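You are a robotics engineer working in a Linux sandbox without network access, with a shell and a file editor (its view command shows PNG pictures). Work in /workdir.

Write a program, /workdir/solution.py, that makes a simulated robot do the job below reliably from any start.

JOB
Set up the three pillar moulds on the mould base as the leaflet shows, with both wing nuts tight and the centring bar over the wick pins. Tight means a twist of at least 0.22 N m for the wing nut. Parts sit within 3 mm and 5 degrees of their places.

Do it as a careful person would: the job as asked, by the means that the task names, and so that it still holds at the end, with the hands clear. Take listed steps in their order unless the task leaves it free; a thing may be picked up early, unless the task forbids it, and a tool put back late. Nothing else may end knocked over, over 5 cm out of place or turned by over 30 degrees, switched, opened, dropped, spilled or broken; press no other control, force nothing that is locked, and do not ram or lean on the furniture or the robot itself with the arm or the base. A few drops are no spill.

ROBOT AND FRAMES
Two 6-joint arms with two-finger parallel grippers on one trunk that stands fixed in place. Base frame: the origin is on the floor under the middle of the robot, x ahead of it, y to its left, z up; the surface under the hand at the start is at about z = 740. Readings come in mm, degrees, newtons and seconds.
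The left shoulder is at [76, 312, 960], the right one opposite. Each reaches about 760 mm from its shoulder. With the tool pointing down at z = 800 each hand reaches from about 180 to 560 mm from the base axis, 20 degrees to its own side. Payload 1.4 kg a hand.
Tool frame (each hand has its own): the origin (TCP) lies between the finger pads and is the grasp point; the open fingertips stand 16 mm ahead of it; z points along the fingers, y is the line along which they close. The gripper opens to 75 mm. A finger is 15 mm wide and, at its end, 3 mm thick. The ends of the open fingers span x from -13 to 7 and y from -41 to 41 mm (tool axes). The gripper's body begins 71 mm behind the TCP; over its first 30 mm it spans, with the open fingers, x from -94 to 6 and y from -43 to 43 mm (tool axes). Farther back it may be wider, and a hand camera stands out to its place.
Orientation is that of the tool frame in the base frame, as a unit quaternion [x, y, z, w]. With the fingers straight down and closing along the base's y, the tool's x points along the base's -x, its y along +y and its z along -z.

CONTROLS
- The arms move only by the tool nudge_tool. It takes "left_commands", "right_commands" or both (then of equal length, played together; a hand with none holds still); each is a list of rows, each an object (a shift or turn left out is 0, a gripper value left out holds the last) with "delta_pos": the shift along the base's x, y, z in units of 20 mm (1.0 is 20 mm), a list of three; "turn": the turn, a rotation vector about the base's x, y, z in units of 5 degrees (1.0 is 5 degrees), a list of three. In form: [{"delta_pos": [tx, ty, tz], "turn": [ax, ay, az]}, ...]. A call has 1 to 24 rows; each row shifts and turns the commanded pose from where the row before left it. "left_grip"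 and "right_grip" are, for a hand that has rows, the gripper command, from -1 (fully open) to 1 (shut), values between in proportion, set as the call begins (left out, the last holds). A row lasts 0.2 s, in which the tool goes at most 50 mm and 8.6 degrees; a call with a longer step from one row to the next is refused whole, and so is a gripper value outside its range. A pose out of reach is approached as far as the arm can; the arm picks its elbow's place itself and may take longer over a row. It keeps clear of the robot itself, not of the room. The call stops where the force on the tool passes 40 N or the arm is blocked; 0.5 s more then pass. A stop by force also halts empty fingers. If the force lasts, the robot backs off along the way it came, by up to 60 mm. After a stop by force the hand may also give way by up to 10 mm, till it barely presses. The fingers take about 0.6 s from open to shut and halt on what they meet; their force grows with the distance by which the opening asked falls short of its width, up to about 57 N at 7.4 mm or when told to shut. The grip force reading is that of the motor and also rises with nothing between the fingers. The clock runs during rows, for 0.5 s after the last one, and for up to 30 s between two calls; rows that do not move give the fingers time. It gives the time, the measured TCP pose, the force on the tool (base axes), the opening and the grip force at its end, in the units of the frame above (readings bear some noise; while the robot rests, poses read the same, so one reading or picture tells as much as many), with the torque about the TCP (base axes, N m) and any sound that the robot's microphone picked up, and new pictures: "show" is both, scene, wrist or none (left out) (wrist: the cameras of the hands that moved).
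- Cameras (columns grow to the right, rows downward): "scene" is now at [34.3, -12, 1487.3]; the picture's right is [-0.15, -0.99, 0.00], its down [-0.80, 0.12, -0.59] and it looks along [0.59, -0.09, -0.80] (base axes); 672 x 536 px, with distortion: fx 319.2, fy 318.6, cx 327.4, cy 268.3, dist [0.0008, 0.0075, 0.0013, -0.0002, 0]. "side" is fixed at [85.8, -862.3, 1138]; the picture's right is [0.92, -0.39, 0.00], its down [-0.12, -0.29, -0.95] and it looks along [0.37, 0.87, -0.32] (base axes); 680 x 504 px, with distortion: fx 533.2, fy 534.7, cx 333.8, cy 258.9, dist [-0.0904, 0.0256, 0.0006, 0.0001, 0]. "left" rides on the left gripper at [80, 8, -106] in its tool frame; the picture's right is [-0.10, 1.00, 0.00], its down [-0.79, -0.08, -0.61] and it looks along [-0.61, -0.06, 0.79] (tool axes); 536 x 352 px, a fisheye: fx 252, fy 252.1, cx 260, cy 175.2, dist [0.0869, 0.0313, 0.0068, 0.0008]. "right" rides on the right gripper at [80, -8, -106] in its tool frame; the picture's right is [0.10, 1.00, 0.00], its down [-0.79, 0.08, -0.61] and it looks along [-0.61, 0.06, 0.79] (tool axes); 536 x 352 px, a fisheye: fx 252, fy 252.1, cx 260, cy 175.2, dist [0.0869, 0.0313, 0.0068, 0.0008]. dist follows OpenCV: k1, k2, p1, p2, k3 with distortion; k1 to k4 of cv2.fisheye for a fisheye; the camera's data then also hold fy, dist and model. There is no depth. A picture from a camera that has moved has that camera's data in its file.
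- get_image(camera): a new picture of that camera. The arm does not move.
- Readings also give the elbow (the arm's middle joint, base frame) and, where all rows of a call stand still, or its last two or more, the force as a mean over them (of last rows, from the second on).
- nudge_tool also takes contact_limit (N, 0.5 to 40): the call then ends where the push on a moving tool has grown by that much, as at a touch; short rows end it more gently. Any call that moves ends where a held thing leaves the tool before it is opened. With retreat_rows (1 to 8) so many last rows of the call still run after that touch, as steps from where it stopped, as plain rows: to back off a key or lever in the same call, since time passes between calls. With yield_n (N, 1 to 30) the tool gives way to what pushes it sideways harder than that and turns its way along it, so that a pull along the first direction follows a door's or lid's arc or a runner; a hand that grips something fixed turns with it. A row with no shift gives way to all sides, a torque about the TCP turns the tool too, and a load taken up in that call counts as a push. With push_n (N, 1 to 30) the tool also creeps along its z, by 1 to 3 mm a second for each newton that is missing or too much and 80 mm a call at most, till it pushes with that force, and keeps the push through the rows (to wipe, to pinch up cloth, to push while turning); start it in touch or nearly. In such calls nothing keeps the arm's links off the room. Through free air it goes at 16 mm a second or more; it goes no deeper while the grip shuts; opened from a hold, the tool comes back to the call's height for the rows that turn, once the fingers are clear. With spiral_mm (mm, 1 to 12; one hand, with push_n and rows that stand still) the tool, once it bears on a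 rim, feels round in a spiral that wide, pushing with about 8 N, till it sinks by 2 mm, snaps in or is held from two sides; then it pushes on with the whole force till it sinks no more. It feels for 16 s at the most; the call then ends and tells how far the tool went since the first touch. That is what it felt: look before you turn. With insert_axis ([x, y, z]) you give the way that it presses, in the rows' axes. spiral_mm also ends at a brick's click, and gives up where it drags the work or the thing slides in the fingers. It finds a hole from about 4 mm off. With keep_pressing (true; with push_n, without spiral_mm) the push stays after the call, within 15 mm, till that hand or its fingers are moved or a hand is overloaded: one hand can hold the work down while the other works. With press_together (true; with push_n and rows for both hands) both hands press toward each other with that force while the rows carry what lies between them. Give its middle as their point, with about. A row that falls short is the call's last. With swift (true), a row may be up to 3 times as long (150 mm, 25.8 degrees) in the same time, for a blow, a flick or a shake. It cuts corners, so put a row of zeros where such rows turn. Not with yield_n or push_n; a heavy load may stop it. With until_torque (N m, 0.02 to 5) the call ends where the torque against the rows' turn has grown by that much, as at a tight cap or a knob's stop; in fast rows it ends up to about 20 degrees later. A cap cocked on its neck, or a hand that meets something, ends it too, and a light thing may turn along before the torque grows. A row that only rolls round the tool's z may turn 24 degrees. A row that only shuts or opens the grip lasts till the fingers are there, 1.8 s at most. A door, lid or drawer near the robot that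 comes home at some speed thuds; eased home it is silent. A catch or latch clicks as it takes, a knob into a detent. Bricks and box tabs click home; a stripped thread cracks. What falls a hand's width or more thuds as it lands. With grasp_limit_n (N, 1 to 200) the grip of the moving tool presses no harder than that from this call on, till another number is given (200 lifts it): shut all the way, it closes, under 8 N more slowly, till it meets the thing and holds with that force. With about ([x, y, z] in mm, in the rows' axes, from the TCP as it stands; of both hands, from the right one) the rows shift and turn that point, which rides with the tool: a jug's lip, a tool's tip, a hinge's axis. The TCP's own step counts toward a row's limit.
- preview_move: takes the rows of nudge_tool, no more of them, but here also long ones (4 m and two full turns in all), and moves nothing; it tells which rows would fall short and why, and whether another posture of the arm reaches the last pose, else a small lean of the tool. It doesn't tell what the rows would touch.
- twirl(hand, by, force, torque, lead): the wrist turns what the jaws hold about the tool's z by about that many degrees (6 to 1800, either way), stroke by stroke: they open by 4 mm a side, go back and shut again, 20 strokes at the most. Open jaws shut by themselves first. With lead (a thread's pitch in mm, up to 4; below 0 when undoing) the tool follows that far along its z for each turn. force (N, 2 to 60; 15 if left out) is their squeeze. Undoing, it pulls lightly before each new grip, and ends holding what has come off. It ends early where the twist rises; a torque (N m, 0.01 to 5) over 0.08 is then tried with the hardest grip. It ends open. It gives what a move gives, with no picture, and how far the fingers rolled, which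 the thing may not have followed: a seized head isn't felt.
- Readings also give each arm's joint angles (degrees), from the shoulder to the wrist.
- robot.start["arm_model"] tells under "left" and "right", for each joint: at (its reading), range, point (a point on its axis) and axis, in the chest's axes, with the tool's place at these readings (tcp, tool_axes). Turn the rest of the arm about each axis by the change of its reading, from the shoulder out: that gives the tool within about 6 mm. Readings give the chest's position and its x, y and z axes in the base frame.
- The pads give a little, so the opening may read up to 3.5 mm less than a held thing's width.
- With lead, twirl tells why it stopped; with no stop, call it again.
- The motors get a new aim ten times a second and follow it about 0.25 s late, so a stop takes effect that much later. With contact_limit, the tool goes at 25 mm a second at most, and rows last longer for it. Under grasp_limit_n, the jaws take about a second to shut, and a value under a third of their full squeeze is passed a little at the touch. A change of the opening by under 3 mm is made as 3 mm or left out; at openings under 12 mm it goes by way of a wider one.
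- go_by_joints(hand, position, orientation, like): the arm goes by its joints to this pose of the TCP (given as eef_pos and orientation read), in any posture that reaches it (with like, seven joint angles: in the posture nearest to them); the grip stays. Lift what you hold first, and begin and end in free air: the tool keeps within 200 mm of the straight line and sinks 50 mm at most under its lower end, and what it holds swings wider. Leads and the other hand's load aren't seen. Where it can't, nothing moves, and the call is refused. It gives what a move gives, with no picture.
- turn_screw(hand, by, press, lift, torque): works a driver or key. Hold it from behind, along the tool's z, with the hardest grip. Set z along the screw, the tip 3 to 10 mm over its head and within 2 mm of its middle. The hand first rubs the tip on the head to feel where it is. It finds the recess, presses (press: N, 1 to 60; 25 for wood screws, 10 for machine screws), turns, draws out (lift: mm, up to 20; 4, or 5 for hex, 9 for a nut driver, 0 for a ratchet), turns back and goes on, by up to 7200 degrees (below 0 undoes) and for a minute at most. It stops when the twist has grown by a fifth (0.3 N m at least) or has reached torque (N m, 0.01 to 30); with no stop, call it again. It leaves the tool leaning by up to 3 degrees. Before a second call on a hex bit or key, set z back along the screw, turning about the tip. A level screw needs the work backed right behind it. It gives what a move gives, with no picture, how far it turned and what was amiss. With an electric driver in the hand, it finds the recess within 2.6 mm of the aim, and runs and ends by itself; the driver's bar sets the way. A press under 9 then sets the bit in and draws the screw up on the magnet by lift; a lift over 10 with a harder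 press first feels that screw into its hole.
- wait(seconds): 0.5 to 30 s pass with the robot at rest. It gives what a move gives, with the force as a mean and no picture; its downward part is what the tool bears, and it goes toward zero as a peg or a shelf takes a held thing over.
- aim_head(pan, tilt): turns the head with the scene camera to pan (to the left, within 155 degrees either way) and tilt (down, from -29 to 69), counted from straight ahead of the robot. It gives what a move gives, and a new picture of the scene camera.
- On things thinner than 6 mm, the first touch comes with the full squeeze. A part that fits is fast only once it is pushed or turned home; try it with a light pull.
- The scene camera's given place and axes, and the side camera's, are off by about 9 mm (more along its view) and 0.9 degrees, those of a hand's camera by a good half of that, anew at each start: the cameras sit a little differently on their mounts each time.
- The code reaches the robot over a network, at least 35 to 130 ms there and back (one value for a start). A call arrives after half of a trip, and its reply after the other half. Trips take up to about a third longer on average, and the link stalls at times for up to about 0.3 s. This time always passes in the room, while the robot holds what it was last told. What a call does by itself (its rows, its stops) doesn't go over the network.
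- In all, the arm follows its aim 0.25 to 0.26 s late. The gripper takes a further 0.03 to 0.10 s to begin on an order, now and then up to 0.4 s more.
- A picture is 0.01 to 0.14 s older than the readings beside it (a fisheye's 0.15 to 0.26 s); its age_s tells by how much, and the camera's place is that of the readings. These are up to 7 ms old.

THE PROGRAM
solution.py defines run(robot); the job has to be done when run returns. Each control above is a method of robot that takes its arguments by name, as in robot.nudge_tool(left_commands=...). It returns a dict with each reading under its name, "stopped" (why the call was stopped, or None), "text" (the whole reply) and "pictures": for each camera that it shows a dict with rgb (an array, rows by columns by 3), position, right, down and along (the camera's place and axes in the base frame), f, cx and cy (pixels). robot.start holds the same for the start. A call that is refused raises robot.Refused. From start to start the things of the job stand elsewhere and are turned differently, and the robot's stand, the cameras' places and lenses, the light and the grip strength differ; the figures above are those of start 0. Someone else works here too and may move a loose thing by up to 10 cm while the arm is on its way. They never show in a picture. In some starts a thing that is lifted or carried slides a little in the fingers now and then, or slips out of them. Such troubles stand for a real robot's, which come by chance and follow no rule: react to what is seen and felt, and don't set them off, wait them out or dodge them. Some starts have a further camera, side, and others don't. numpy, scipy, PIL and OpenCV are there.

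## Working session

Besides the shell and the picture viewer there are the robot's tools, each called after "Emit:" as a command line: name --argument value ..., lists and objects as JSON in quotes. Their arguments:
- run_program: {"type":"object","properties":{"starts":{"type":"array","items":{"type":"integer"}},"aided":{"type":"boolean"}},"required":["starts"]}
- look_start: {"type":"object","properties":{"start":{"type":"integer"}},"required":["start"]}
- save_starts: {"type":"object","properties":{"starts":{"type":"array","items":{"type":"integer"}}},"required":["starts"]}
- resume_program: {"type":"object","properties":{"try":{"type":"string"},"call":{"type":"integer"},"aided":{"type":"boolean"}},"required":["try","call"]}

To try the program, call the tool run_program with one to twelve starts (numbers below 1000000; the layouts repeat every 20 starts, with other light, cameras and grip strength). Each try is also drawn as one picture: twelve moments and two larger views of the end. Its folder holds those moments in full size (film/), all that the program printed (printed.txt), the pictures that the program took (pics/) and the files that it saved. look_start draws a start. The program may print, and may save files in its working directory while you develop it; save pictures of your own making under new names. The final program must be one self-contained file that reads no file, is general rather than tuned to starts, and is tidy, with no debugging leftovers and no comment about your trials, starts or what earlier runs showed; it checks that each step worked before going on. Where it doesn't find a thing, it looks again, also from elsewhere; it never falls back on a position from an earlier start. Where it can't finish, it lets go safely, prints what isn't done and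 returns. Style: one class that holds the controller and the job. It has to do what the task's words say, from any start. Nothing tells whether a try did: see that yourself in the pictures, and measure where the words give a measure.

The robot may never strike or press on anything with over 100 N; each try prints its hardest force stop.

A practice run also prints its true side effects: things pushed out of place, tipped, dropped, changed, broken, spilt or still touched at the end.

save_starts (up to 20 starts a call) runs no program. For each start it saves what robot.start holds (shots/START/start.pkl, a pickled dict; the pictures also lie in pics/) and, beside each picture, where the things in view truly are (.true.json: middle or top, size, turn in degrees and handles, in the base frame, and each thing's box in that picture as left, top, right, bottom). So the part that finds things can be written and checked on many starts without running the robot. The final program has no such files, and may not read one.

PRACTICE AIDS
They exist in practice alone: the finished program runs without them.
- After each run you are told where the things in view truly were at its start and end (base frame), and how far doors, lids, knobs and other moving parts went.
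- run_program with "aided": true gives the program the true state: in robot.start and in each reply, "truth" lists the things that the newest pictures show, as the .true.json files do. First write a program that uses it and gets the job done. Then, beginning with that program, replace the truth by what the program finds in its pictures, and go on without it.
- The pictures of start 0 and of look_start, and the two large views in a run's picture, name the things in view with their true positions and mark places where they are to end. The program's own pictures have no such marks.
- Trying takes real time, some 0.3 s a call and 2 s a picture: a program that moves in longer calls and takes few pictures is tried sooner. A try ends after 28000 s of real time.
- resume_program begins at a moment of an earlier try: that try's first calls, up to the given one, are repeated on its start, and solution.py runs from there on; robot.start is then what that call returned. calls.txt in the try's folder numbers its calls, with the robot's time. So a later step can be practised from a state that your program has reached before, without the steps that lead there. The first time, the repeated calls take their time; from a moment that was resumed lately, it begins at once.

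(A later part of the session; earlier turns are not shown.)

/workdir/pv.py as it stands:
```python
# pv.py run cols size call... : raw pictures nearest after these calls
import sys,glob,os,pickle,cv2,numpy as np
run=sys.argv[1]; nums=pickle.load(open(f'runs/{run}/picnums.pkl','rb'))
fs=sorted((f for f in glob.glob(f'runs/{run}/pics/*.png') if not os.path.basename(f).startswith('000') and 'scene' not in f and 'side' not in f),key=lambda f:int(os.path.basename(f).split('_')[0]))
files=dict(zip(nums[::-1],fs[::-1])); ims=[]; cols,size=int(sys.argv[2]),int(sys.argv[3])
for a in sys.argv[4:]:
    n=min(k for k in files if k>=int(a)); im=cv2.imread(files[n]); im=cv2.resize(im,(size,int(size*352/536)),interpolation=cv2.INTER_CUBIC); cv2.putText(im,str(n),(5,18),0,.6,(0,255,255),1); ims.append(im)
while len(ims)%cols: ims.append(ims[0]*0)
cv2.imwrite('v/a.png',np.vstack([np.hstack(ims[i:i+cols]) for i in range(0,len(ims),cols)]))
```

```bash
cd /workdir; cat src/vis.py
```

```text
from functools import lru_cache
from types import SimpleNamespace as Bag

import cv2
import numpy as np
from scipy.optimize import least_squares
from scipy.spatial import ConvexHull
from scipy.spatial.transform import Rotation

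X, Y, Z = np.eye(3)
BRASSY = .56
CHANNELS = {None: [1, 1, 1, 0, 0], 'red': [0, 0, 0, 1, 0], 'brass': [0, 0, 0, 0, 1]}


def unit(v):
    v = np.asarray(v, float)
    return v / (np.linalg.norm(v, axis=-1, keepdims=True) + 1e-12)


def cross(a, b):
    """The cross product along the last axis; for small arrays much quicker than numpy's."""
    return a[..., [1, 2, 0]] * b[..., [2, 0, 1]] - a[..., [2, 0, 1]] * b[..., [1, 2, 0]]


def turn(v):
    """Rotation matrix of a rotation vector in degrees."""
    return cv2.Rodrigues(np.radians(np.asarray(v, float)))[0]


def turn_of(R):
    """Rotation vectors in degrees of one or many rotation matrices."""
    return np.degrees([cv2.Rodrigues(M)[0] for M in R.reshape(-1, 3, 3)]).reshape(R.shape[:-1])


def frame(p=(0, 0, 0), R=None):
    T = np.eye(4)
    T[:3, 3] = p
    if R is not None:
        T[:3, :3] = R
    return T


def inv(T):
    return frame(-T[:3, 3] @ T[:3, :3], T[:3, :3].T)


def put(T, P):
    return np.asarray(P, float) @ T[:3, :3].T + T[:3, 3]


def moved(T, d):
    """T shifted by d[:3] and turned by d[3:] about its own origin, in outer axes."""
    return frame(T[:3, 3] + d[:3], turn(d[3:]) @ T[:3, :3])


def gap(A, B):
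    """The d with moved(B, d) == A."""
    return np.concatenate([(A - B)[..., :3, 3], turn_of(A[..., :3, :3] @ B[..., :3, :3].swapaxes(-1, -2))], -1)


def spin(axis, degrees):
    """Rotation matrices about one axis for an array of angles."""
    x, y, z = axis
    K = np.array([[0, -z, y], [z, 0, -x], [-y, x, 0]])
    a = np.radians(degrees)[..., None, None]
    return np.eye(3) + np.sin(a) * K + (1 - np.cos(a)) * (K @ K)


def angle(axis, a, b):
    """The angle from a to b about the axis, in degrees."""
    return np.degrees(np.arctan2(cross(a, b) @ axis, (a * b).sum(-1) - (a @ axis) * (b @ axis)))


def wrap(degrees, period=360):
    return (degrees + period / 2) % period - period / 2


def frames(p, R):
    """An array of poses from arrays of places and axes."""
    T = np.zeros(np.broadcast_shapes(np.shape(p)[:-1], np.shape(R)[:-2]) + (4, 4))
    T[..., :3, :3], T[..., :3, 3], T[..., 3, 3] = R, p, 1
    return T


def spread(*axes):
    """All combinations of the given values, one flat array for each axis."""
    return [a.ravel() for a in np.meshgrid(*(np.asarray(a, float) for a in axes), indexing='ij')]


def solid(points, sign=1, style='step', pitch=3.0, tint=None):
    """A convex body (sign 1) or cavity (sign -1) with sample points along its edges."""
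    points = np.asarray(points, float)
    hull = ConvexHull(points)
    normals = hull.equations[:, :3]
    rows = []
    for i, face in enumerate(hull.simplices):
        for k, j in enumerate(hull.neighbors[i]):
            if j > i and normals[i] @ normals[j] < .99999:
                a, b = points[np.delete(face, k)]
                length = np.linalg.norm(b - a)
                n = max(1, round(length / pitch))
                rows += [np.r_[a + (b - a) * (s + .5) / n, (b - a) / length, normals[i], normals[j], length / n]
                         for s in range(n)]
    return Bag(sign=sign, style=style, tint=tint, planes=np.unique(hull.equations.round(5), axis=0), edges=np.array(rows),
               points=points[hull.vertices], centre=points.mean(0),
               reach=np.linalg.norm(points - points.mean(0), axis=1).max())


def ring(r, z, x=0., n=None):
    a = np.linspace(0, 2 * np.pi, n or (48 if r > 12 else 24 if r > 3 else 16), endpoint=False)
    r = r / np.cos(a[1] / 2) ** .7
    return np.c_[x + r * np.cos(a), r * np.sin(a), z + 0 * a]


def rod(r, z0, z1, x=0., r1=None, **more):
    low = ring(r, z0, x)
    return solid(np.r_[low, ring(r1 or r, z1, x, len(low))], **more)


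def box(xs, ys, zs, **more):
    return solid([(x, y, z) for x in xs for y in ys for z in zs], **more)


def depth_in(solids, P, D, start=.15, end=None):
    """How much material the rays P + t D pass for t from start to end."""
    total = np.zeros(len(P))
    end = np.full(len(P), 1e4) if end is None else end
    for s in solids:
        w = s.centre - P
        near = np.flatnonzero((w * w).sum(1) - (w * D).sum(1) ** 2 < s.reach ** 2)
        if len(near):
            rate = D[near] @ s.planes[:, :3].T
            t = -(P[near] @ s.planes[:, :3].T + s.planes[:, 3]) / np.where(abs(rate) < 1e-9, 1e-9, rate)
            t0 = np.maximum(np.where(rate <= -1e-9, t, -1e9).max(1), start)
            t1 = np.minimum(np.where(rate > -1e-9, t, 1e9).min(1), end[near])
            total[near] += s.sign * np.maximum(t1 - t0, 0)
    return total


def make_view(pic, white=1.):
    """A picture with its camera, its colours divided by the camera's cast, and the channels in which edges are sought."""
    rgb = pic['rgb']
    axes = Rotation.from_matrix(np.array([pic['right'], pic['down'], pic['along']], float).T).as_matrix()
    v = Bag(rgb=rgb, T=frame(pic['position'], axes), f=(pic['f'], pic.get('fy', pic['f'])),
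            c=(pic['cx'], pic['cy']), k=list(pic.get('dist', [0] * 5)),
            fish=pic.get('model') == 'fisheye', size=np.array(rgb.shape[1::-1]))
    v.smooth = cv2.GaussianBlur((rgb / white).astype(np.float32), (0, 0), .6)
    v.level = float(np.percentile(v.smooth[..., 1], 80))
    r, g, b = np.moveaxis(v.smooth, 2, 0) * (180 / v.level)
    v.channels = np.dstack([(r + g + b) / 3, 1.6 * (r - g), 1.1 * ((r + g) / 2 - b),
                            *(np.minimum(tint_map(v, tint), 1.1) * 120 for tint in ('red', 'brass'))])
    v.free = np.ones(rgb.shape[:2], np.uint8)
    return v


def tint_map(v, tint):
    """How well each pixel answers to a tint, from about 0 to about 1."""
    r, g, b = np.moveaxis(v.smooth, 2, 0)
    total = r + g + b + .15 * v.level
    if tint == 'brass':
        brass, glare = (np.minimum(r, g) - b) / total / .24, np.clip((v.rgb[..., 1].astype(np.float32) - 218) / 55, 0, 1)
        patches = cv2.connectedComponents((brass + glare > BRASSY).astype(np.uint8))[1]
        share = np.bincount(patches.ravel(), (brass > BRASSY).ravel()) / np.maximum(np.bincount(patches.ravel()), 1)
        return brass + glare * (share > .1)[patches]
    return {'red': lambda: (r - g) / total / .33,
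            'blue': lambda: (b - r) / total / .3,
            'wood': lambda: np.minimum((r - b) / total / .1, 3 - 4 * tint_map(v, 'red')),
            'grey': lambda: np.minimum(1.3 - (2 * g - r - b) / total / .03, 2 - abs(r - b) / total / .04),
            'gold': lambda: (tint_map(v, 'brass') - .5) / .2,
            'shade': lambda: 2 - g / v.level / .4}[tint]()


def lens(v, C):
    """Pixels of points given in the camera's frame."""
    k, (x, y, z) = v.k, np.moveaxis(C, -1, 0)
    if v.fish:
        r = np.sqrt(x * x + y * y) + 1e-9
        t = np.minimum(np.arctan2(r, z), 1.6)
        tt = t * t
        m = t * (1 + tt * (k[0] + tt * (k[1] + tt * (k[2] + tt * k[3])))) / r
        x, y = x * m, y * m
    else:
        x, y = np.clip([x, y] / np.maximum(z, 1), -2, 2)
        rr = x * x + y * y
        m = 1 + rr * (k[0] + rr * (k[1] + rr * k[4]))
        x, y = x * m + 2 * k[2] * x * y + k[3] * (rr + 2 * x * x), y * m + 2 * k[3] * x * y + k[2] * (rr + 2 * y * y)
    return np.stack([x * v.f[0] + v.c[0], y * v.f[1] + v.c[1]], -1)


def pixel(v, P):
    return lens(v, put(inv(v.T), P))


def ray(v, uv):
    uv = np.asarray(uv, float)
    w = (uv - v.c) / v.f
    for _ in range(40):
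        r = np.linalg.norm(w, axis=-1, keepdims=True) + 1e-9
        C = np.concatenate([w * np.sin(r) / r, np.cos(r)] if v.fish else [w, r * 0 + 1], -1)
        w = w + .5 * (uv - lens(v, C * 100)) / v.f
    return unit(C) @ v.T[:3, :3].T


def at_height(v, uv, z):
    d = ray(v, uv)
    return v.T[:3, 3] + d * ((z - v.T[2, 3]) / np.minimum(d[..., 2], -.05))[..., None]


def sample(image, uv):
    flat = uv.reshape(-1, 2).astype(np.float32)
    flat = np.r_[flat, np.zeros((-len(flat) % 512, 2), np.float32)].reshape(-1, 512, 2)
    out = cv2.remap(image, flat, None, cv2.INTER_LINEAR, borderMode=cv2.BORDER_REPLICATE)
    return out.reshape((-1,) + image.shape[2:])[:uv.size // 2].reshape(uv.shape[:-1] + image.shape[2:])


def edges_seen(v, shape, T, bodies):
    """The edge points of a shape at T that the view should show; of a tinted shape only its silhouette."""
    eye = put(inv(T), v.T[:3, 3])
    rows = []
    for s in shape:
        if s.style:
            e = s.edges
            d = eye - e[:, :3]
            limb = (d * e[:, 6:9]).sum(1) * (d * e[:, 9:12]).sum(1) < 0
            sharp = (e[:, 6:9] * e[:, 9:12]).sum(1) < .8
            keep = limb if s.tint or s.style == 'limb' else sharp | (limb & (s.sign > 0))
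            if s.style in ('line', 'top'):
                keep = e[:, 2] > s.points[:, 2].max() - .01
            e = e[keep]
            rows.append(np.c_[put(T, e[:, :3]), e[:, 3:6] @ T[:3, :3].T, e[:, 12], np.tile([s.style == 'line', *CHANNELS[s.tint]], (len(e), 1))])
    e = np.concatenate(rows)
    uv = pixel(v, e[:, :3])
    ok = ((uv > 3) & (uv < v.size - 4)).all(1)
    ok[ok] = v.free[tuple(uv[ok, ::-1].round().astype(int).T)] > 0
    for body, at in bodies:
        Q = put(inv(at), e[ok, :3])
        D = put(inv(at), v.T[:3, 3]) - Q
        start = -300 if body is shape and shape[0].tint else .15
        ok[ok] = depth_in(body, Q, unit(D), start, np.linalg.norm(D, axis=1)) < .3
    return e[ok]


def outline(v, shape, T, others=(), mates=()):
    """What the view should show of a shape at T and of the mates that are fixed to it, with the others in the way."""
    bodies = [(shape, T), *((mate, T @ at) for mate, at in mates)]
    e = np.concatenate([edges_seen(v, *body, [*bodies, *others]) for body in bodies])
    uv = pixel(v, e[:, :3])
    along = pixel(v, e[:, :3] + .1 * e[:, 3:6]) - uv
    return Bag(P=put(inv(T), e[:, :3]), uv=uv, normal=unit(along[:, ::-1] * [1, -1]), line=e[:, 7] > 0, channels=e[:, 8:],
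               span=np.minimum(np.linalg.norm(along, axis=1) * 10 * e[:, 6], 6))


def profiles(v, o, reach):
    """Edge strength across each outline point, every half pixel."""
    s = np.arange(-2 * reach - 3, 2 * reach + 3.1) / 2
    along = o.normal[:, ::-1] * [1, -1]
    uv = o.uv[:, None, None] + o.normal[:, None, None] * s[:, None, None] + along[:, None, None] * np.c_[[-1, 0, 1]]
    I = sample(v.channels, uv).mean(2) * o.channels[:, None]
    step = np.linalg.norm(I[:, 4:-2] - I[:, 2:-4], axis=2)
    dip = np.maximum(np.minimum(I[:, 6:, 0], I[:, :-6, 0]) - I[:, 3:-3, 0], 0)
    dip = np.where(dip > 0, (I[:, 6:, 0] + I[:, :-6, 0]) / 2 - I[:, 3:-3, 0], 0)
    return s[3:-3], np.where(o.line[:, None], dip, step)


def match(v, o, reach):
    """The nearest clear edge across each outline point: its offset in pixels and its weight."""
    s, g = profiles(v, o, reach)
    mid, before, after = g[:, 1:-1], g[:, :-2], g[:, 2:]
    worth = (mid >= before) * (mid > after) * mid / (mid + 12) * np.exp(-(s[1:-1] / reach) ** 2)
    i = np.arange(len(g)), worth.argmax(1)
    offset = s[1:-1][i[1]] + .25 * (after[i] - before[i]) / np.maximum(2 * mid[i] - before[i] - after[i], 1e-3)
    weight = (worth[i] > 0) * mid[i] ** 2 / (mid[i] ** 2 + 36)
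    return np.clip(offset, -reach, reach), weight


def fit(views, shape, T, doubt, others=(), reaches=(5, 3, 2, 2), prior=None, slack=.01, mates=()):
    """Move the shape till its edges lie on those in the views.

    doubt is how far (mm, degrees) the prior may be off; each view may be shifted by about slack mm."""
    prior = T if prior is None else prior
    n = 6 + 2 * len(views)
    stiff = np.diag([0] * 6 + [(np.linalg.norm(v.T[:3, 3] - T[:3, 3]) / v.f[0] / slack) ** 2 for v in views for _ in 'uv'])
    stiff[:6, :6] = np.diag(1 / np.array(doubt, float) ** 2) if np.ndim(doubt) == 1 else np.linalg.inv(doubt)
    shifts = np.zeros((len(views), 2))
    for reach in reaches:
        rows, misses, weights, spans = [], [], [], []
        for i, v in enumerate(views):
            o = outline(v, shape, T, others, mates)
            if len(o.P) > 5:
                A = np.zeros((len(o.P), n))
                A[:, :6] = np.transpose([((pixel(v, put(moved(T, d), o.P)) - o.uv) * o.normal).sum(1) * 20
                                         for d in np.eye(6) / 20])
                A[:, 6 + 2 * i:8 + 2 * i] = o.normal
                o.uv = o.uv + shifts[i]
                offset, weight = match(v, o, reach)
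                rows, misses, weights, spans = rows + [A], misses + [-offset], weights + [weight], spans + [o.span]
        if not rows:
            return Bag(T=T, score=0., seen=0., info=stiff[:6, :6])
        A, r, weight, span = map(np.concatenate, (rows, misses, weights, spans))
        d = np.zeros(n)
        for soft in (reach / 2, reach / 3, reach / 4, reach / 5):
            w = .5 * weight * span / (1 + ((r + A @ d) / soft) ** 2)
            info = A.T @ (A * w[:, None]) + stiff
            d = -np.linalg.solve(info, A.T @ (w * r) + stiff @ np.r_[gap(T, prior), shifts.ravel()])
        T, shifts = moved(T, d[:6]), shifts + d[6:].reshape(-1, 2)
    return Bag(T=T, score=(weight * span) @ np.exp(-(r + A @ d) ** 2) / span.sum(), seen=span.sum(),
               info=np.linalg.inv(np.linalg.inv(info)[:6, :6]))


def grain(image):
    """Edge direction as a doubled-angle vector that saturates with contrast."""
    gx, gy = (cv2.Sobel(image, -1, *d).reshape(image.shape[:2] + (-1,)) / 8 for d in ((1, 0), (0, 1)))
    return np.dstack([(gx * gx - gy * gy).sum(2), 2 * (gx * gy).sum(2)]) / ((gx * gx + gy * gy).sum(2) + 30)[..., None]


def slide(views, shape, T, reach, others=(), mates=(), turns=(0,), level=False):
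    """Try shifts within reach pixels, across the line of sight or on the level; gives the pose that the views bear out best."""
    outlines = [outline(v, shape, T, others, mates) for v in views]
    P = np.concatenate([o.P for o in outlines])
    if len(P) < 6:
        return T
    middle, last = put(T, P).mean(0), views[-1]
    axis = Z if level else unit(middle - last.T[:3, 3])
    across = unit(np.cross(axis, X if level else last.T[:3, 1]))
    a, b, spins = spread(*[np.arange(-reach, reach + .1, 1.5)] * 2, turns)
    R = spin(axis, spins)
    shifts = (np.outer(a, across) + np.outer(b, np.cross(axis, across))) * np.linalg.norm(middle - last.T[:3, 3]) / last.f[0]
    poses, votes = frames(middle + shifts - R @ middle, R) @ T, 0
    stride = 1 + len(P) // 400
    for v, o in zip(views, outlines):
        if len(o.P):
            if not hasattr(v, 'grain'):
                v.grain = cv2.GaussianBlur(grain(v.channels[..., :3]) * v.free[..., None], (0, 0), 1.2)
            doubled = np.c_[o.normal[:, 0] ** 2 - o.normal[:, 1] ** 2, 2 * o.normal.prod(1)] * o.span[:, None]
            points = np.insert(o.P, 3, 1, axis=1)[::stride].astype(np.float32)
            batches = np.array_split((inv(v.T) @ poses)[:, :3].swapaxes(1, 2).astype(np.float32), 1 + len(poses) // 400)
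            votes = votes + np.concatenate([sample(v.grain, lens(v, points @ B)).reshape(len(B), -1) @ doubled[::stride].ravel()
                                            for B in batches])
    return poses[np.argmax(votes * (1 - .15 * (a * a + b * b) / reach ** 2))]
```

```bash
cd /workdir; sed -n 1934,1984p runs/044_start1/log.txt | cut -c1-200
```

```text
== MARK wing nut call 1099 t 1828.6
1100 1833.5 nudge r n21  [ 393.2 -553.1  825.5] F[-0.3  0.  -0.1] o48.8 
1101 1834.6 wait r n0 {'seconds': 0.5} [ 393.2 -553.1  825.5] F[-0.3  0.6  1.2] o48.8 
   fit#1157 clamp board pic[1102] score 0.79 seen 951 d [ 0.9  1.   0.1 -0.1 -0.3 -0.1]
   fit#1158 clamp board pic[1102] score 0.79 seen 951 d [ 0.8  1.   0.2 -0.  -0.3 -0.1]
1103 1838.3 nudge r n15  [ 413.1 -501.5  835.5] F[ 1.5 -1.   0. ] o48.8 
1104 1839.3 wait r n0 {'seconds': 0.5} [ 413.1 -501.5  835.5] F[ 1.2 -0.4  0.2] o48.8 
   fit#1159 clamp board pic[1105] score 0.85 seen 651 d [ 0.  -0.5 -0.6 -0.5 -0.2  0. ]
   fit#1160 clamp board pic[1105] score 0.85 seen 651 d [ 0.  -0.5 -0.6 -0.5 -0.2  0. ]
   fit#1161 centring bar pic[1102, 1105] score 0.85 seen 1295 d [-0.2  0.  -0.6 -1.  -0.3  0. ]
   fit#1162 centring bar pic[1102, 1105] score 0.85 seen 1294 d [-0.2  0.  -0.6 -1.  -0.3  0. ]
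   fit#1163 centring bar pic[1102, 1105] score 0.85 seen 1294 d [-0.2  0.1  0.6 -0.1  0.1  0. ]
   fit#1164 centring bar pic[1102, 1105] score 0.85 seen 1294 d [-0.2  0.1  0.6 -0.1  0.1  0. ]
   fit#1165 centring bar pic[1102, 1105] score 0.85 seen 1296 d [ 0.   0.2 -0.3 -0.4 -0.1  0. ]
>> INSPECT centring bar ([390.0, -550.0, 746.0], 11, 0) ([390.0, -549.0, 746.0], -169.0, 0)
>> PLAN centring bar right cost 5.5 final True grasp 2 [ 389.6 -550.4  739.7] [ 379.6 -101.3  848.5] tilts 15 15 0
1106 1840.8 nudge r n1 {'right_grip': 0.1466666666666666, 'grasp_limit_n': 200} [ 412.9 -501.6  835. ] F[ 1.1 -0.7 -0.1] o31.7 
1107 1845.7 nudge r n22  [ 350.7 -557.4  803.6] F[ 0.8  0.2 -0.4] o31.7 
1108 1846.8 wait r n0 {'seconds': 0.5} [ 350.7 -557.4  803.6] F[ 2.4 -1.2 -0.4] o31.7 
   fit#1166 clamp board pic[1109] score 0.76 seen 1186 d [-0.  -0.2  1.5 -0.1 -0.1  0. ]
   fit#1167 clamp board pic[1109] score 0.76 seen 1186 d [-0.  -0.2  1.5 -0.1 -0.1  0. ]
   fit#1168 centring bar pic[1109] score 0.51 seen 486 d [-4.2 -4.7 -0.3  0.  -0.2 -0.3]
   fit#1169 centring bar pic[1109] score 0.10 seen 474 d [-1.7  1.2 -0.  -0.   0.   1.3]
1110 1848.8 nudge r n6  [ 351.4 -562.8  779.8] F[0.3 0.  0.2] o31.7 
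1111 1850.1 nudge r n4  [ 354.7 -561.7  765. ] F[-0.8 -0.2  1.3] o31.7 
1112 1851.3 nudge r n3  [ 357.5 -560.3  757.9] F[-0.5  0.6 -0.1] o31.7 
1113 1852.5 nudge r n3  [ 357.7 -560.2  757.9] F[-1.3  0.1  0.2] o31.7 
1114 1853.7 nudge r n3  [ 360.2 -561.7  760. ] F[ 0.6  0.2 -1.1] o31.7 
1115 1854.7 nudge r n1 {'right_grip': 1.0, 'grasp_limit_n': 200} [ 360.2 -562.1  759.9] F[ 1.6 -0.6  0.9] o15.2 
1116 1856.8 nudge r n8  [ 359.9 -560.8  787.1] F[ 0.1  0.3 -0.9] o15.2 
1117 1861.2 nudge r n18  [ 328.4 -129.2  912.6] F[ 1.2  0.3 -0.6] o15.0 
1118 1862.2 wait r n0 {'seconds': 0.5} [ 328.3 -129.2  912.6] F[ 0.7 -0.6  0.5] o15.0 
   fit#1170 base pic[1119] score 0.60 seen 1286 d [ 1.5 -0.3  0.   0.1 -0.  -0.1]
   fit#1171 base pic[1119] score 0.60 seen 1287 d [ 1.5 -0.3  0.   0.1 -0.  -0.1]
   fit#1172 centring bar pic[1119] score 0.52 seen 471 d [ 2.   0.  -1.  -0.3 -0.2 -0.2]
   fit#1173 centring bar pic[1119] score 0.49 seen 442 d [-1.5  0.   0.4 -0.4  0.8 -0.1]
   fit#1174 centring bar pic[1119] score 0.52 seen 473 d [ 2.6  0.1 -0.2 -0.4  0.8 -0.2]
>> HOLD [ 2.   0.  -1.  -0.3 -0.2 -0.2] ([349.0, -145.0, 899.0], -30, 0) ([300.0, -113.0, 900.0], 149.0, 0)
1120 1864.3 nudge r n6  [385.9 -41.3 909.2] F[-2.5 -2.  -1.8] o15.0 
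1121 1865.4 wait r n0 {'seconds': 0.5} [386.  -41.2 909.2] F[-1.5 -1.6 -0.6] o15.0 
   fit#1175 centring bar pic[1122] score 0.56 seen 471 d [ 1.3 -0.1 -0.7 -0.4 -1.   0.2]
   fit#1176 centring bar pic[1122] score 0.53 seen 457 d [-0.3 -0.1 -0.1 -0.5 -0.6  0.2]
   fit#1177 centring bar pic[1122] score 0.53 seen 492 d [ 5.4  0.  -0.  -0.2  0.3 -0. ]
>> HOLD [ 1.3 -0.1 -0.7 -0.4 -1.   0.2] ([407.0, -57.0, 895.0], -32, 1) ([359.0, -24.0, 897.0], 148.0, 1)
   fit#1178 clamp plate pic[1119, 1122] score 0.75 seen 2176 d [ 0.1  0.3 -0.4  0.1 -0.   0.1]
   fit#1179 clamp plate pic[1119, 1122] score 0.75 seen 2176 d [ 0.1  0.3 -0.4  0.1 -0.   0.1]
   fit#1180 tip pic[1119, 1122] score 0.48 seen 149 d [-0.1 -0.3  1.4  0.   0.1 -0. ]
   fit#1181 tip pic[1119, 1122] score 0.62 seen 127 d [ 1.1 -0.7 -2.2  0.8 -0.4  0. ]
   fit#1182 tip pic[1119, 1122] score 0.67 seen 42 d [ 0.7  0.2  0.2 -0.1  0.  -0. ]
>> TIPS [-0.1  0.3  1.4] [-6.   1.1 -2.2] [-10.1   1.7   0.2] true mid [([58.5, -1.2], 2), ([-2.8, 0.6], 4), ([-61.6, 0.4], 1)]
1123 1870.5 nudge r n21  [369.7 -92.4 912.2] F[ 1.4  1.5 -0.3] o15.0 
```

```bash
cd /workdir; python pv.py 044_start1 3 536 1100 1105 1108 1117 1119 1122
```

```text
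(no output)
```

View /workdir/v/a.png

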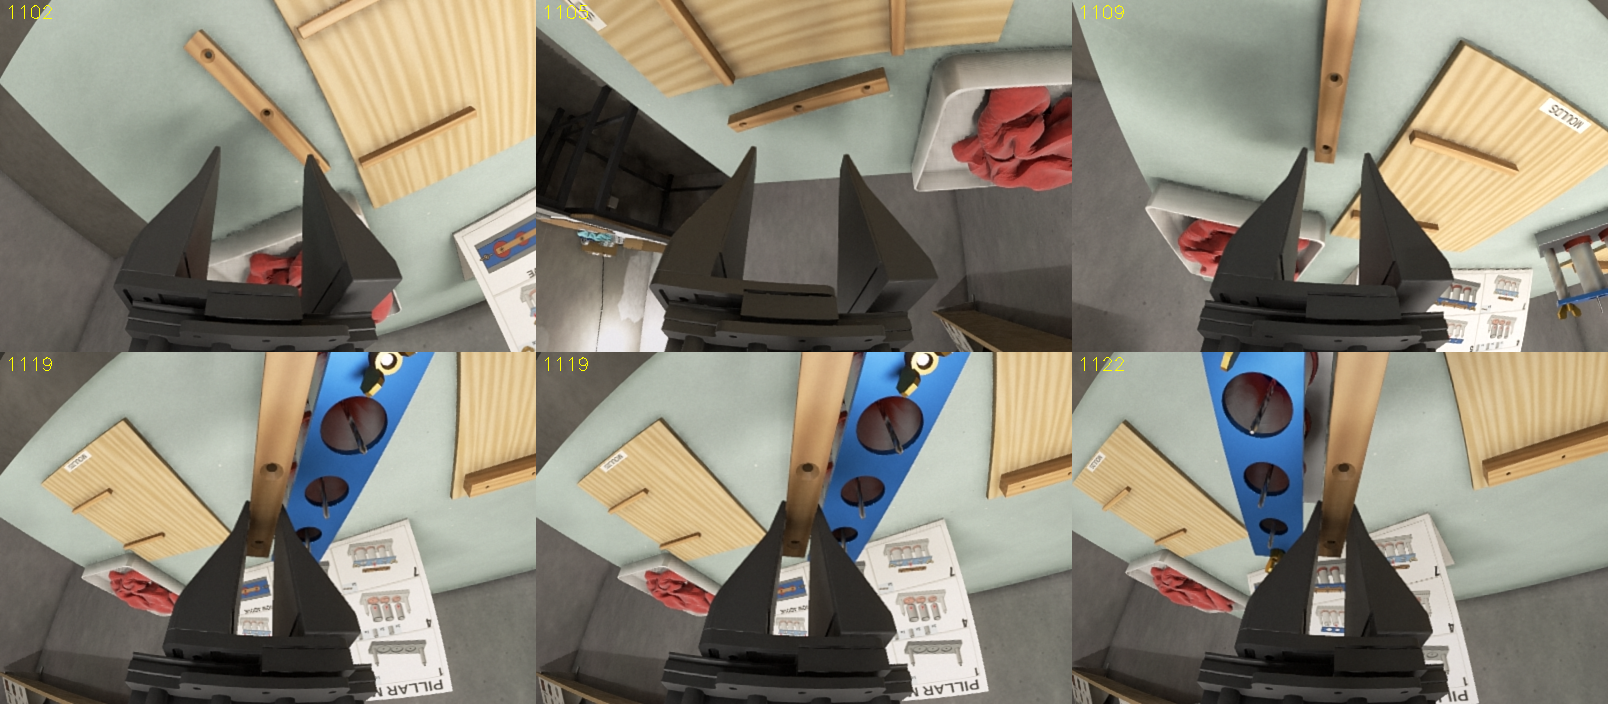

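```bash
cd /workdir; cat runs/044_start2/printed.txt | tail; n=$(grep -n 'MARK medium seal' runs/044_start2/log.txt | cut -d: -f1); sed -n "$n,+130p" runs/044_start2/log.txt | cut -c1-220
```

```text
small seal: things are not where they were
Cannot go on: the small seal is nowhere to be seen
Not done: small seal not in place, large wick pin not in place, medium wick pin not in place, small wick pin not in place, large tube not in place, medium tube not in place, small tube not in place, clamp plate not in place, wing nut not in place, wing nut not in place, centring bar not in place, wing nut not tight, wing nut not tight
calls 447 real 1102 cpu 157
== MARK medium seal call 228 t 385.1
229 389.4 nudge l n18  [537.   42.9 872.1] F[-0.4 -0.4 -0.2] o14.9 
230 390.4 wait r n0 {'seconds': 0.5} [ 118.4 -398.3  989.7] F[0.4 0.3 0.5] o75.0 
   fit#597 seal board pic[231] score 0.70 seen 814 d [-1.1  1.4  0.9  0.5 -0.3  0.1]
   fit#598 seal board pic[231] score 0.70 seen 814 d [-1.1  1.4  1.   0.5 -0.3  0.1]
232 396.1 nudge l n24  [532.   85.4 943.3] F[-6.8  3.5 -3.3] o14.9 
233 398.6 nudge l n10  [569.   57.6 851. ] F[ 0.1 -0.2  0.2] o14.9 
234 399.7 wait r n0 {'seconds': 0.5} [ 118.3 -398.3  989.7] F[ 0.3  0.  -0.1] o75.0 
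   fit#599 seal board pic[235] score 0.69 seen 1043 d [ 0.8  1.8 -0.3  0.1  0.1  0.4]
   fit#600 seal board pic[235] score 0.69 seen 1037 d [ 0.8  1.8 -0.3  0.1  0.1  0.4]
   fit#601 small seal pic[231, 235] score 0.63 seen 254 d [ 0.4 -2.  -1.5 -8.9  7.1 -0.6]
   fit#602 small seal pic[231, 235] score 0.65 seen 256 d [ 0.1 -2.  -1.7 -8.   9.8 -0.5]
   fit#603 small seal pic[231, 235] score 0.84 seen 272 d [ 0.9 -0.9  3.8  6.7  8.2 -1.8]
   fit#604 small seal pic[231, 235] score 0.76 seen 264 d [ 0.9 -1.4  3.2  2.1  7.6 -1.3]
   fit#605 small seal pic[231, 235] score 0.54 seen 285 d [ 0.6  0.5  0.  -0.   0.  -0.1]
   fit#606 large wick pin pic[231, 235] score 0.89 seen 56 d [ 0.9 -0.6 -0.   0.1  0.6  0.1]
   fit#607 medium wick pin pic[231, 235] score 0.67 seen 376 d [ 1.1 -0.5  2.   1.2 -0.6  3.2]
   fit#608 small wick pin pic[231, 235] score 0.71 seen 298 d [ 1.7 -0.7 -0.3  0.2 -0.8  1. ]
   fit#609 large tube pic[231, 235] score 0.56 seen 913 d [-0.3 -1.4  0.9 -1.  -0.9 -0.9]
   fit#610 medium tube pic[231, 235] score 0.52 seen 202 d [ 0.9 -3.1  1.8 -1.9 -1.4 -1.6]
   fit#611 small tube pic[231, 235] score 0.64 seen 349 d [ 1.4 -0.8  3.1 -0.1 -0.7  1.9]
   fit#612 clamp plate pic[231, 235] score 0.66 seen 297 d [-0.  -1.1  0.8  0.2  0.2 -0.7]
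   fit#613 wing nut pic[231, 235] score 0.00 seen 0 d [0. 0. 0. 0. 0. 0.]
   fit#614 wing nut pic[231, 235] score 0.50 seen 49 d [ 0.2  0.2 -0.4  4.  -1.5  1. ]
   fit#615 centring bar pic[231, 235] score 0.63 seen 123 d [-0.3 -0.8  1.3 -0.1  2.7 -0.1]
>> INSPECT small seal ([598.0, 41.0, 752.0], 0, 22) ([604.0, 41.0, 753.0], 16.0, 20)
>> PLAN small seal right cost 83.3 final False grasp rough41.0/13 [596.1  41.8 746.1] [ 545.8 -153.   747.6] tilts 32 30 22
236 405.3 nudge l n9  [511.8 144.6 985.4] F[ 0.7 -0.6  1.2] o14.9 
237 409.4 nudge l n18  [177.7 298.3 990.4] F[ 0.5 -1.   1.1] o14.9 
238 410.4 nudge r n1 {'right_grip': -0.43999999999999995, 'grasp_limit_n': 200} [ 118.  -398.5  989.7] F[-0.2  0.2 -0.6] o53.9 
239 415.9 nudge r n24  [569.1  34.3 851.9] F[-2.  -1.7 -0.2] o53.9 
240 417.3 nudge r n4  [570.1  36.6 813.2] F[0.4 0.  0.3] o53.9 
241 418.4 wait r n0 {'seconds': 0.5} [570.   36.6 813.2] F[ 1.3 -0.5  0.1] o53.9 
   fit#616 seal board pic[242] score 0.66 seen 631 d [ 0.1 -0.9 -0.6 -0.1 -0.7  0. ]
   fit#617 seal board pic[242] score 0.66 seen 631 d [ 0.2 -0.9 -0.6 -0.1 -0.7  0. ]
   fit#618 small seal pic[242] score 0.63 seen 150 d [-0.3 -0.5 -0.8 -0.1  0.6  1. ]
   fit#619 small seal pic[242] score 0.63 seen 150 d [-0.2 -0.5 -0.8 -0.1  0.6  1. ]
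243 420.7 nudge r n8  [588.1  41.1 789.8] F[-3.7 -1.8  0.6] o53.9 
244 422.5 nudge r n6  [591.7  42.1 776.7] F[-3.4 -1.4  1. ] o53.9 
245 424.1 nudge r n5  [594.7  43.2 773.7] F[-3.7 -1.4  0.8] o53.9 
246 425.1 wait r n0 {'seconds': 0.5} [594.8  43.2 773.7] F[-4.1 -2.7  0.3] o53.9 
247 426.3 nudge r n3  [596.6  44.1 774.8] F[-4.4 -2.1 -0.6] o53.9 
248 427.4 wait r n0 {'seconds': 0.5} [596.6  44.1 774.8] F[-4.4 -2.8  0.7] o53.9 
249 428.6 nudge r n3  [596.7  44.1 774.8] F[-2.6 -2.2  0.1] o53.9 
250 429.6 wait r n0 {'seconds': 0.5} [596.7  44.  774.7] F[-4.1 -2.2  1.3] o53.9 
251 432.0 nudge r n1 {'right_grip': 1.0, 'grasp_limit_n': 20} [598.9  46.7 775.5] F[-7.6 -3.9  2. ] o28.8 
252 434.2 nudge r n8  [595.4  43.8 800.7] F[-2.5 -1.7  0. ] o28.8 
253 435.3 wait r n0 {'seconds': 0.5} [595.4  43.8 800.8] F[-2.6 -1.8  0.3] o28.8 
254 437.4 nudge r n7  [586.5 -25.4 879.8] F[6.8 3.  1. ] o28.8 
255 439.8 nudge r n9  [ 552.2 -153.2  797.7] F[-2.1 -1.4  0.9] o28.8 
256 440.8 wait r n0 {'seconds': 0.5} [ 552.4 -153.6  797.9] F[-0.6  0.7  0.3] o28.8 
   fit#620 base pic[257] score 0.68 seen 971 d [ 0.7 -0.4  0.1  0.1  0.1 -0.1]
   fit#621 base pic[257] score 0.68 seen 971 d [ 0.7 -0.4  0.1  0.1  0.1 -0.1]
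   fit#622 small seal pic[257] score 0.42 seen 82 d [-2.5 -0.  -0.5  0.4  0.4 -0. ]
   fit#623 small seal pic[257] score 0.42 seen 82 d [-2.5 -0.  -0.5  0.4  0.4 -0. ]
   fit#624 small seal pic[257] score 0.33 seen 105 d [-0.3 -0.1 -0.1  1.3  0.2 -0.1]
>> HOLD [-2.5 -0.  -0.5  0.4  0.4 -0. ] ([550.0, -154.0, 780.0], -3, 22) ([562.0, -154.0, 778.0], 15.0, 20)
258 442.6 nudge r n5  [ 553.8 -151.9  772.1] F[-2.7 -1.3 -0.5] o28.8 
259 443.8 nudge r n3  [ 554.2 -149.   773.4] F[-0.8 -0.1  0.7] o28.8 
260 445.0 nudge r n3  [ 555.2 -147.3  775.7] F[ 1.9  0.5 -0.8] o28.8 
261 446.2 nudge r n3  [ 554.4 -148.2  776.3] F[ 2.5  0.5 -1.3] o28.8 
>> hover [-0.2 -0.5  5.  -0.   0.1  0. ] [2.5, 0.5, -1.3]
262 447.8 nudge r n5  [ 550.5 -149.8  772.7] F[ 1.7  0.4 -0.3] o28.8 
263 448.8 nudge r n1 {'right_grip': -0.06666666666666665, 'grasp_limit_n': 200} [ 549.5 -150.   772.2] F[ 1.   0.1 -0.5] o39.7 
264 450.8 nudge r n7  [ 526.2 -154.5  811.7] F[ 1.6  0.5 -1.7] o40.0 
265 452.2 nudge r n4  [ 516.2 -159.7  834.4] F[ 0.7  0.2 -1.6] o40.0 
266 453.3 wait r n0 {'seconds': 0.5} [ 516.2 -159.7  834.4] F[-0.4 -0.4 -1.1] o40.0 
   fit#625 base pic[267] score 0.68 seen 1113 d [ 0.6 -0.2  0.4  0.3 -0.1 -0. ]
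   fit#626 base pic[267] score 0.68 seen 1113 d [ 0.6 -0.2  0.4  0.3 -0.1 -0. ]
268 457.5 nudge r n17  [ 557.6 -152.6  842.4] F[-7.1 -1.2 -0.9] o40.0 
269 458.6 wait r n0 {'seconds': 0.5} [ 557.7 -152.6  842.5] F[-7.2 -1.2 -1.4] o40.0 
   fit#627 base pic[270] score 0.89 seen 317 d [ 2.1 -0.8  0.3 -0.3  0.2 -0. ]
   fit#628 base pic[270] score 0.89 seen 317 d [ 2.1 -0.8  0.3 -0.3  0.2 -0. ]
   fit#629 small seal pic[267, 270] score 0.09 seen 310 d [ 6.   4.   1.4  0.4 -1.2 -0. ]
   fit#630 small seal pic[267, 270] score 0.04 seen 314 d [-0.6  1.6 -0.3  0.2 -0.2  0. ]
   fit#631 small seal pic[267, 270] score 0.10 seen 301 d [ 4.5  8.2  0.4 -0.1 -0.1  0. ]
   fit#632 small seal pic[267, 270] score 0.07 seen 309 d [ 1.1  3.   1.9  2.6 -3.2 -0.5]
   fit#633 small seal pic[267, 270] score 0.16 seen 267 d [ 1.6 -0.6 -0.2 -2.9  2.9  0.3]
   fit#634 small seal pic[267, 270] score 0.16 seen 267 d [ 1.6 -0.6 -0.2 -2.9  2.9  0.3]
   fit#635 small seal pic[267, 270] score 0.10 seen 286 d [ 0.4 -4.6  0.   0.   0.   0. ]
   fit#636 large wick pin pic[267, 270] score 0.49 seen 109 d [ 0.5 -0.2 -0.1 -0.2  0.1 -0.1]
   fit#637 medium wick pin pic[267, 270] score 0.66 seen 157 d [ 0.5 -0.1 -0.9 -0.9  0.7 -0.2]
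   fit#638 small wick pin pic[267, 270] score 0.73 seen 167 d [ 0.9 -0.3 -0.  -1.7 -0.6  0. ]
   fit#639 large tube pic[267, 270] score 0.68 seen 247 d [-2.2 -2.6 -1.8 -6.6  1.1 -0.4]
   fit#640 medium tube pic[267, 270] score 0.46 seen 145 d [-1.  -0.5 -1.3 -2.9  4.1  0.1]
   fit#641 small tube pic[267, 270] score 0.00 seen 0 d [0. 0. 0. 0. 0. 0.]
   fit#642 clamp plate pic[267, 270] score 0.60 seen 305 d [ 0.7 -0.5 -0.8  0.4 -0.3  0.3]
   fit#643 wing nut pic[267, 270] score 0.58 seen 102 d [ 2.4 -0.1 -1.2  0.2  4.3 -1.3]
   fit#644 wing nut pic[267, 270] score 0.76 seen 36 d [ 0.9  1.1  0.4 -1.  -3.6  2.5]
   fit#645 centring bar pic[267, 270] score 0.93 seen 3 d [ 0.2  0.  -0.1  0.8 -0.   0.9]
>> INSPECT small seal None ([554.0, -153.0, 818.0], -72.0, 31)
>> SETBACK small seal things are not where they were call 270
>> SURVEY False ['small seal']
271 463.7 nudge r n20  [ 117.9 -398.2  987.5] F[ 1.1 -1.   1. ] o40.0 
272 468.2 nudge l n19  [470.7 285.  960.6] F[-2.9  0.2 -0.9] o14.9 
273 469.3 wait r n0 {'seconds': 0.5} [ 117.8 -398.1  987.5] F[ 1.6 -1.2  1.5] o40.0 
   fit#646 seal board pic[274] score 0.74 seen 1018 d [-0.  -0.6 -0.1  0.1 -0.8  0.3]
   fit#647 seal board pic[274] score 0.74 seen 1018 d [-0.  -0.6 -0.1  0.1 -0.8  0.3]
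275 471.6 nudge l n8  [450.1 145.6 983.1] F[ 1.9 -1.6  0.5] o14.9 
276 472.7 wait r n0 {'seconds': 0.5} [ 117.8 -398.1  987.4] F[ 0.5 -0.6  0. ] o40.0 
   fit#648 seal board pic[277] score 0.70 seen 869 d [-0.5  0.8 -0.9  0.  -0.6  0. ]
   fit#649 seal board pic[277] score 0.70 seen 869 d [-0.5  0.8 -0.9  0.  -0.6  0. ]
278 476.4 nudge l n15  [432.  232.9 954.2] F[-2.   0.8 -1.2] o14.9 
279 477.5 wait r n0 {'seconds': 0.5} [ 117.7 -398.   987.4] F[ 1.  -0.9  0.5] o40.0 
   fit#650 seal board pic[280] score 0.76 seen 733 d [ 0.7  0.4 -1.   0.  -0.1  0.1]
   fit#651 seal board pic[280] score 0.76 seen 733 d [ 0.7  0.4 -1.   0.  -0.1  0.1]
281 480.0 nudge l n9  [365.  168.3 965.5] F[ 1.6 -0.5 -0.2] o14.9 
282 481.1 wait r n0 {'seconds': 0.5} [ 117.6 -398.   987.3] F[ 0.8 -0.2  0.1] o40.0 
   fit#652 seal board pic[283] score 0.80 seen 756 d [-0.2 -0.5  0.1  0.   0.2 -0. ]
   fit#653 seal board pic[283] score 0.80 seen 756 d [-0.2 -0.5  0.1  0.   0.2 -0. ]
284 485.0 nudge l n16  [449.6  98.4 961.2] F[-1.9  0.1 -0.8] o14.9 
285 486.1 wait r n0 {'seconds': 0.5} [ 117.6 -397.9  987.3] F[ 0.5 -0.7  0.5] o40.0 
   fit#654 seal board pic[286] score 0.76 seen 989 d [ 0.3 -0.2 -0.8  0.4 -0.6 -0.1]
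   fit#655 seal board pic[286] score 0.76 seen 989 d [ 0.3 -0.2 -0.8  0.4 -0.6 -0.1]
287 490.1 nudge l n16  [176.7 301.4 990.7] F[ 1.4 -1.9  1.9] o14.9 
288 495.6 nudge r n24  [ 426.  -463.1  965. ] F[-2.2 -0.3 -0.4] o40.0 
289 496.6 wait r n0 {'seconds': 0.5} [ 426.  -463.1  965. ] F[-1.2  0.2  0.3] o40.0 
   fit#656 clamp board pic[290] score 0.69 seen 1098 d [-0.4  0.6 -0.5 -0.1  0.   0.1]
   fit#657 clamp board pic[290] score 0.69 seen 1098 d [-0.4  0.6 -0.5 -0.1  0.   0.1]
291 500.5 nudge r n16  [ 351.4 -395.6  968.7] F[ 0.5 -0.7 -0.1] o40.0 
292 501.6 wait r n0 {'seconds': 0.5} [ 351.4 -395.6  968.7] F[-0.1  0.8 -1.1] o40.0 
   fit#658 clamp board pic[293] score 0.67 seen 929 d [-0.3 -0.1 -0.2 -0.1  0.1  0.1]
   fit#659 clamp board pic[293] score 0.67 seen 929 d [-0.3 -0.1 -0.2 -0.1  0.1  0.1]
294 504.7 nudge r n12  [ 448.8 -338.9  963.1] F[-2.6  1.5 -1.1] o40.0 
295 505.8 wait r n0 {'seconds': 0.5} [ 448.9 -338.9  963.1] F[-2.1  1.5 -0.7] o40.0 
   fit#660 clamp board pic[296] score 0.67 seen 849 d [-0.3  0.5 -0.  -0.2  0.   0.1]
   fit#661 clamp board pic[296] score 0.67 seen 849 d [-0.3  0.5 -0.  -0.2  0.   0.1]
297 508.9 nudge r n12  [ 461.6 -275.5  972.6] F[ 1.9 -0.2  0.8] o40.0 
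298 510.0 wait r n0 {'seconds': 0.5} [ 461.6 -275.4  972.6] F[ 2.7 -0.3 -0.1] o40.0 
   fit#662 clamp board pic[299] score 0.73 seen 954 d [ 0.5  0.1  0.3 -0.1 -0.2  0. ]
   fit#663 clamp board pic[299] score 0.73 seen 954 d [ 0.5  0.1  0.3 -0.1 -0.2  0. ]
```

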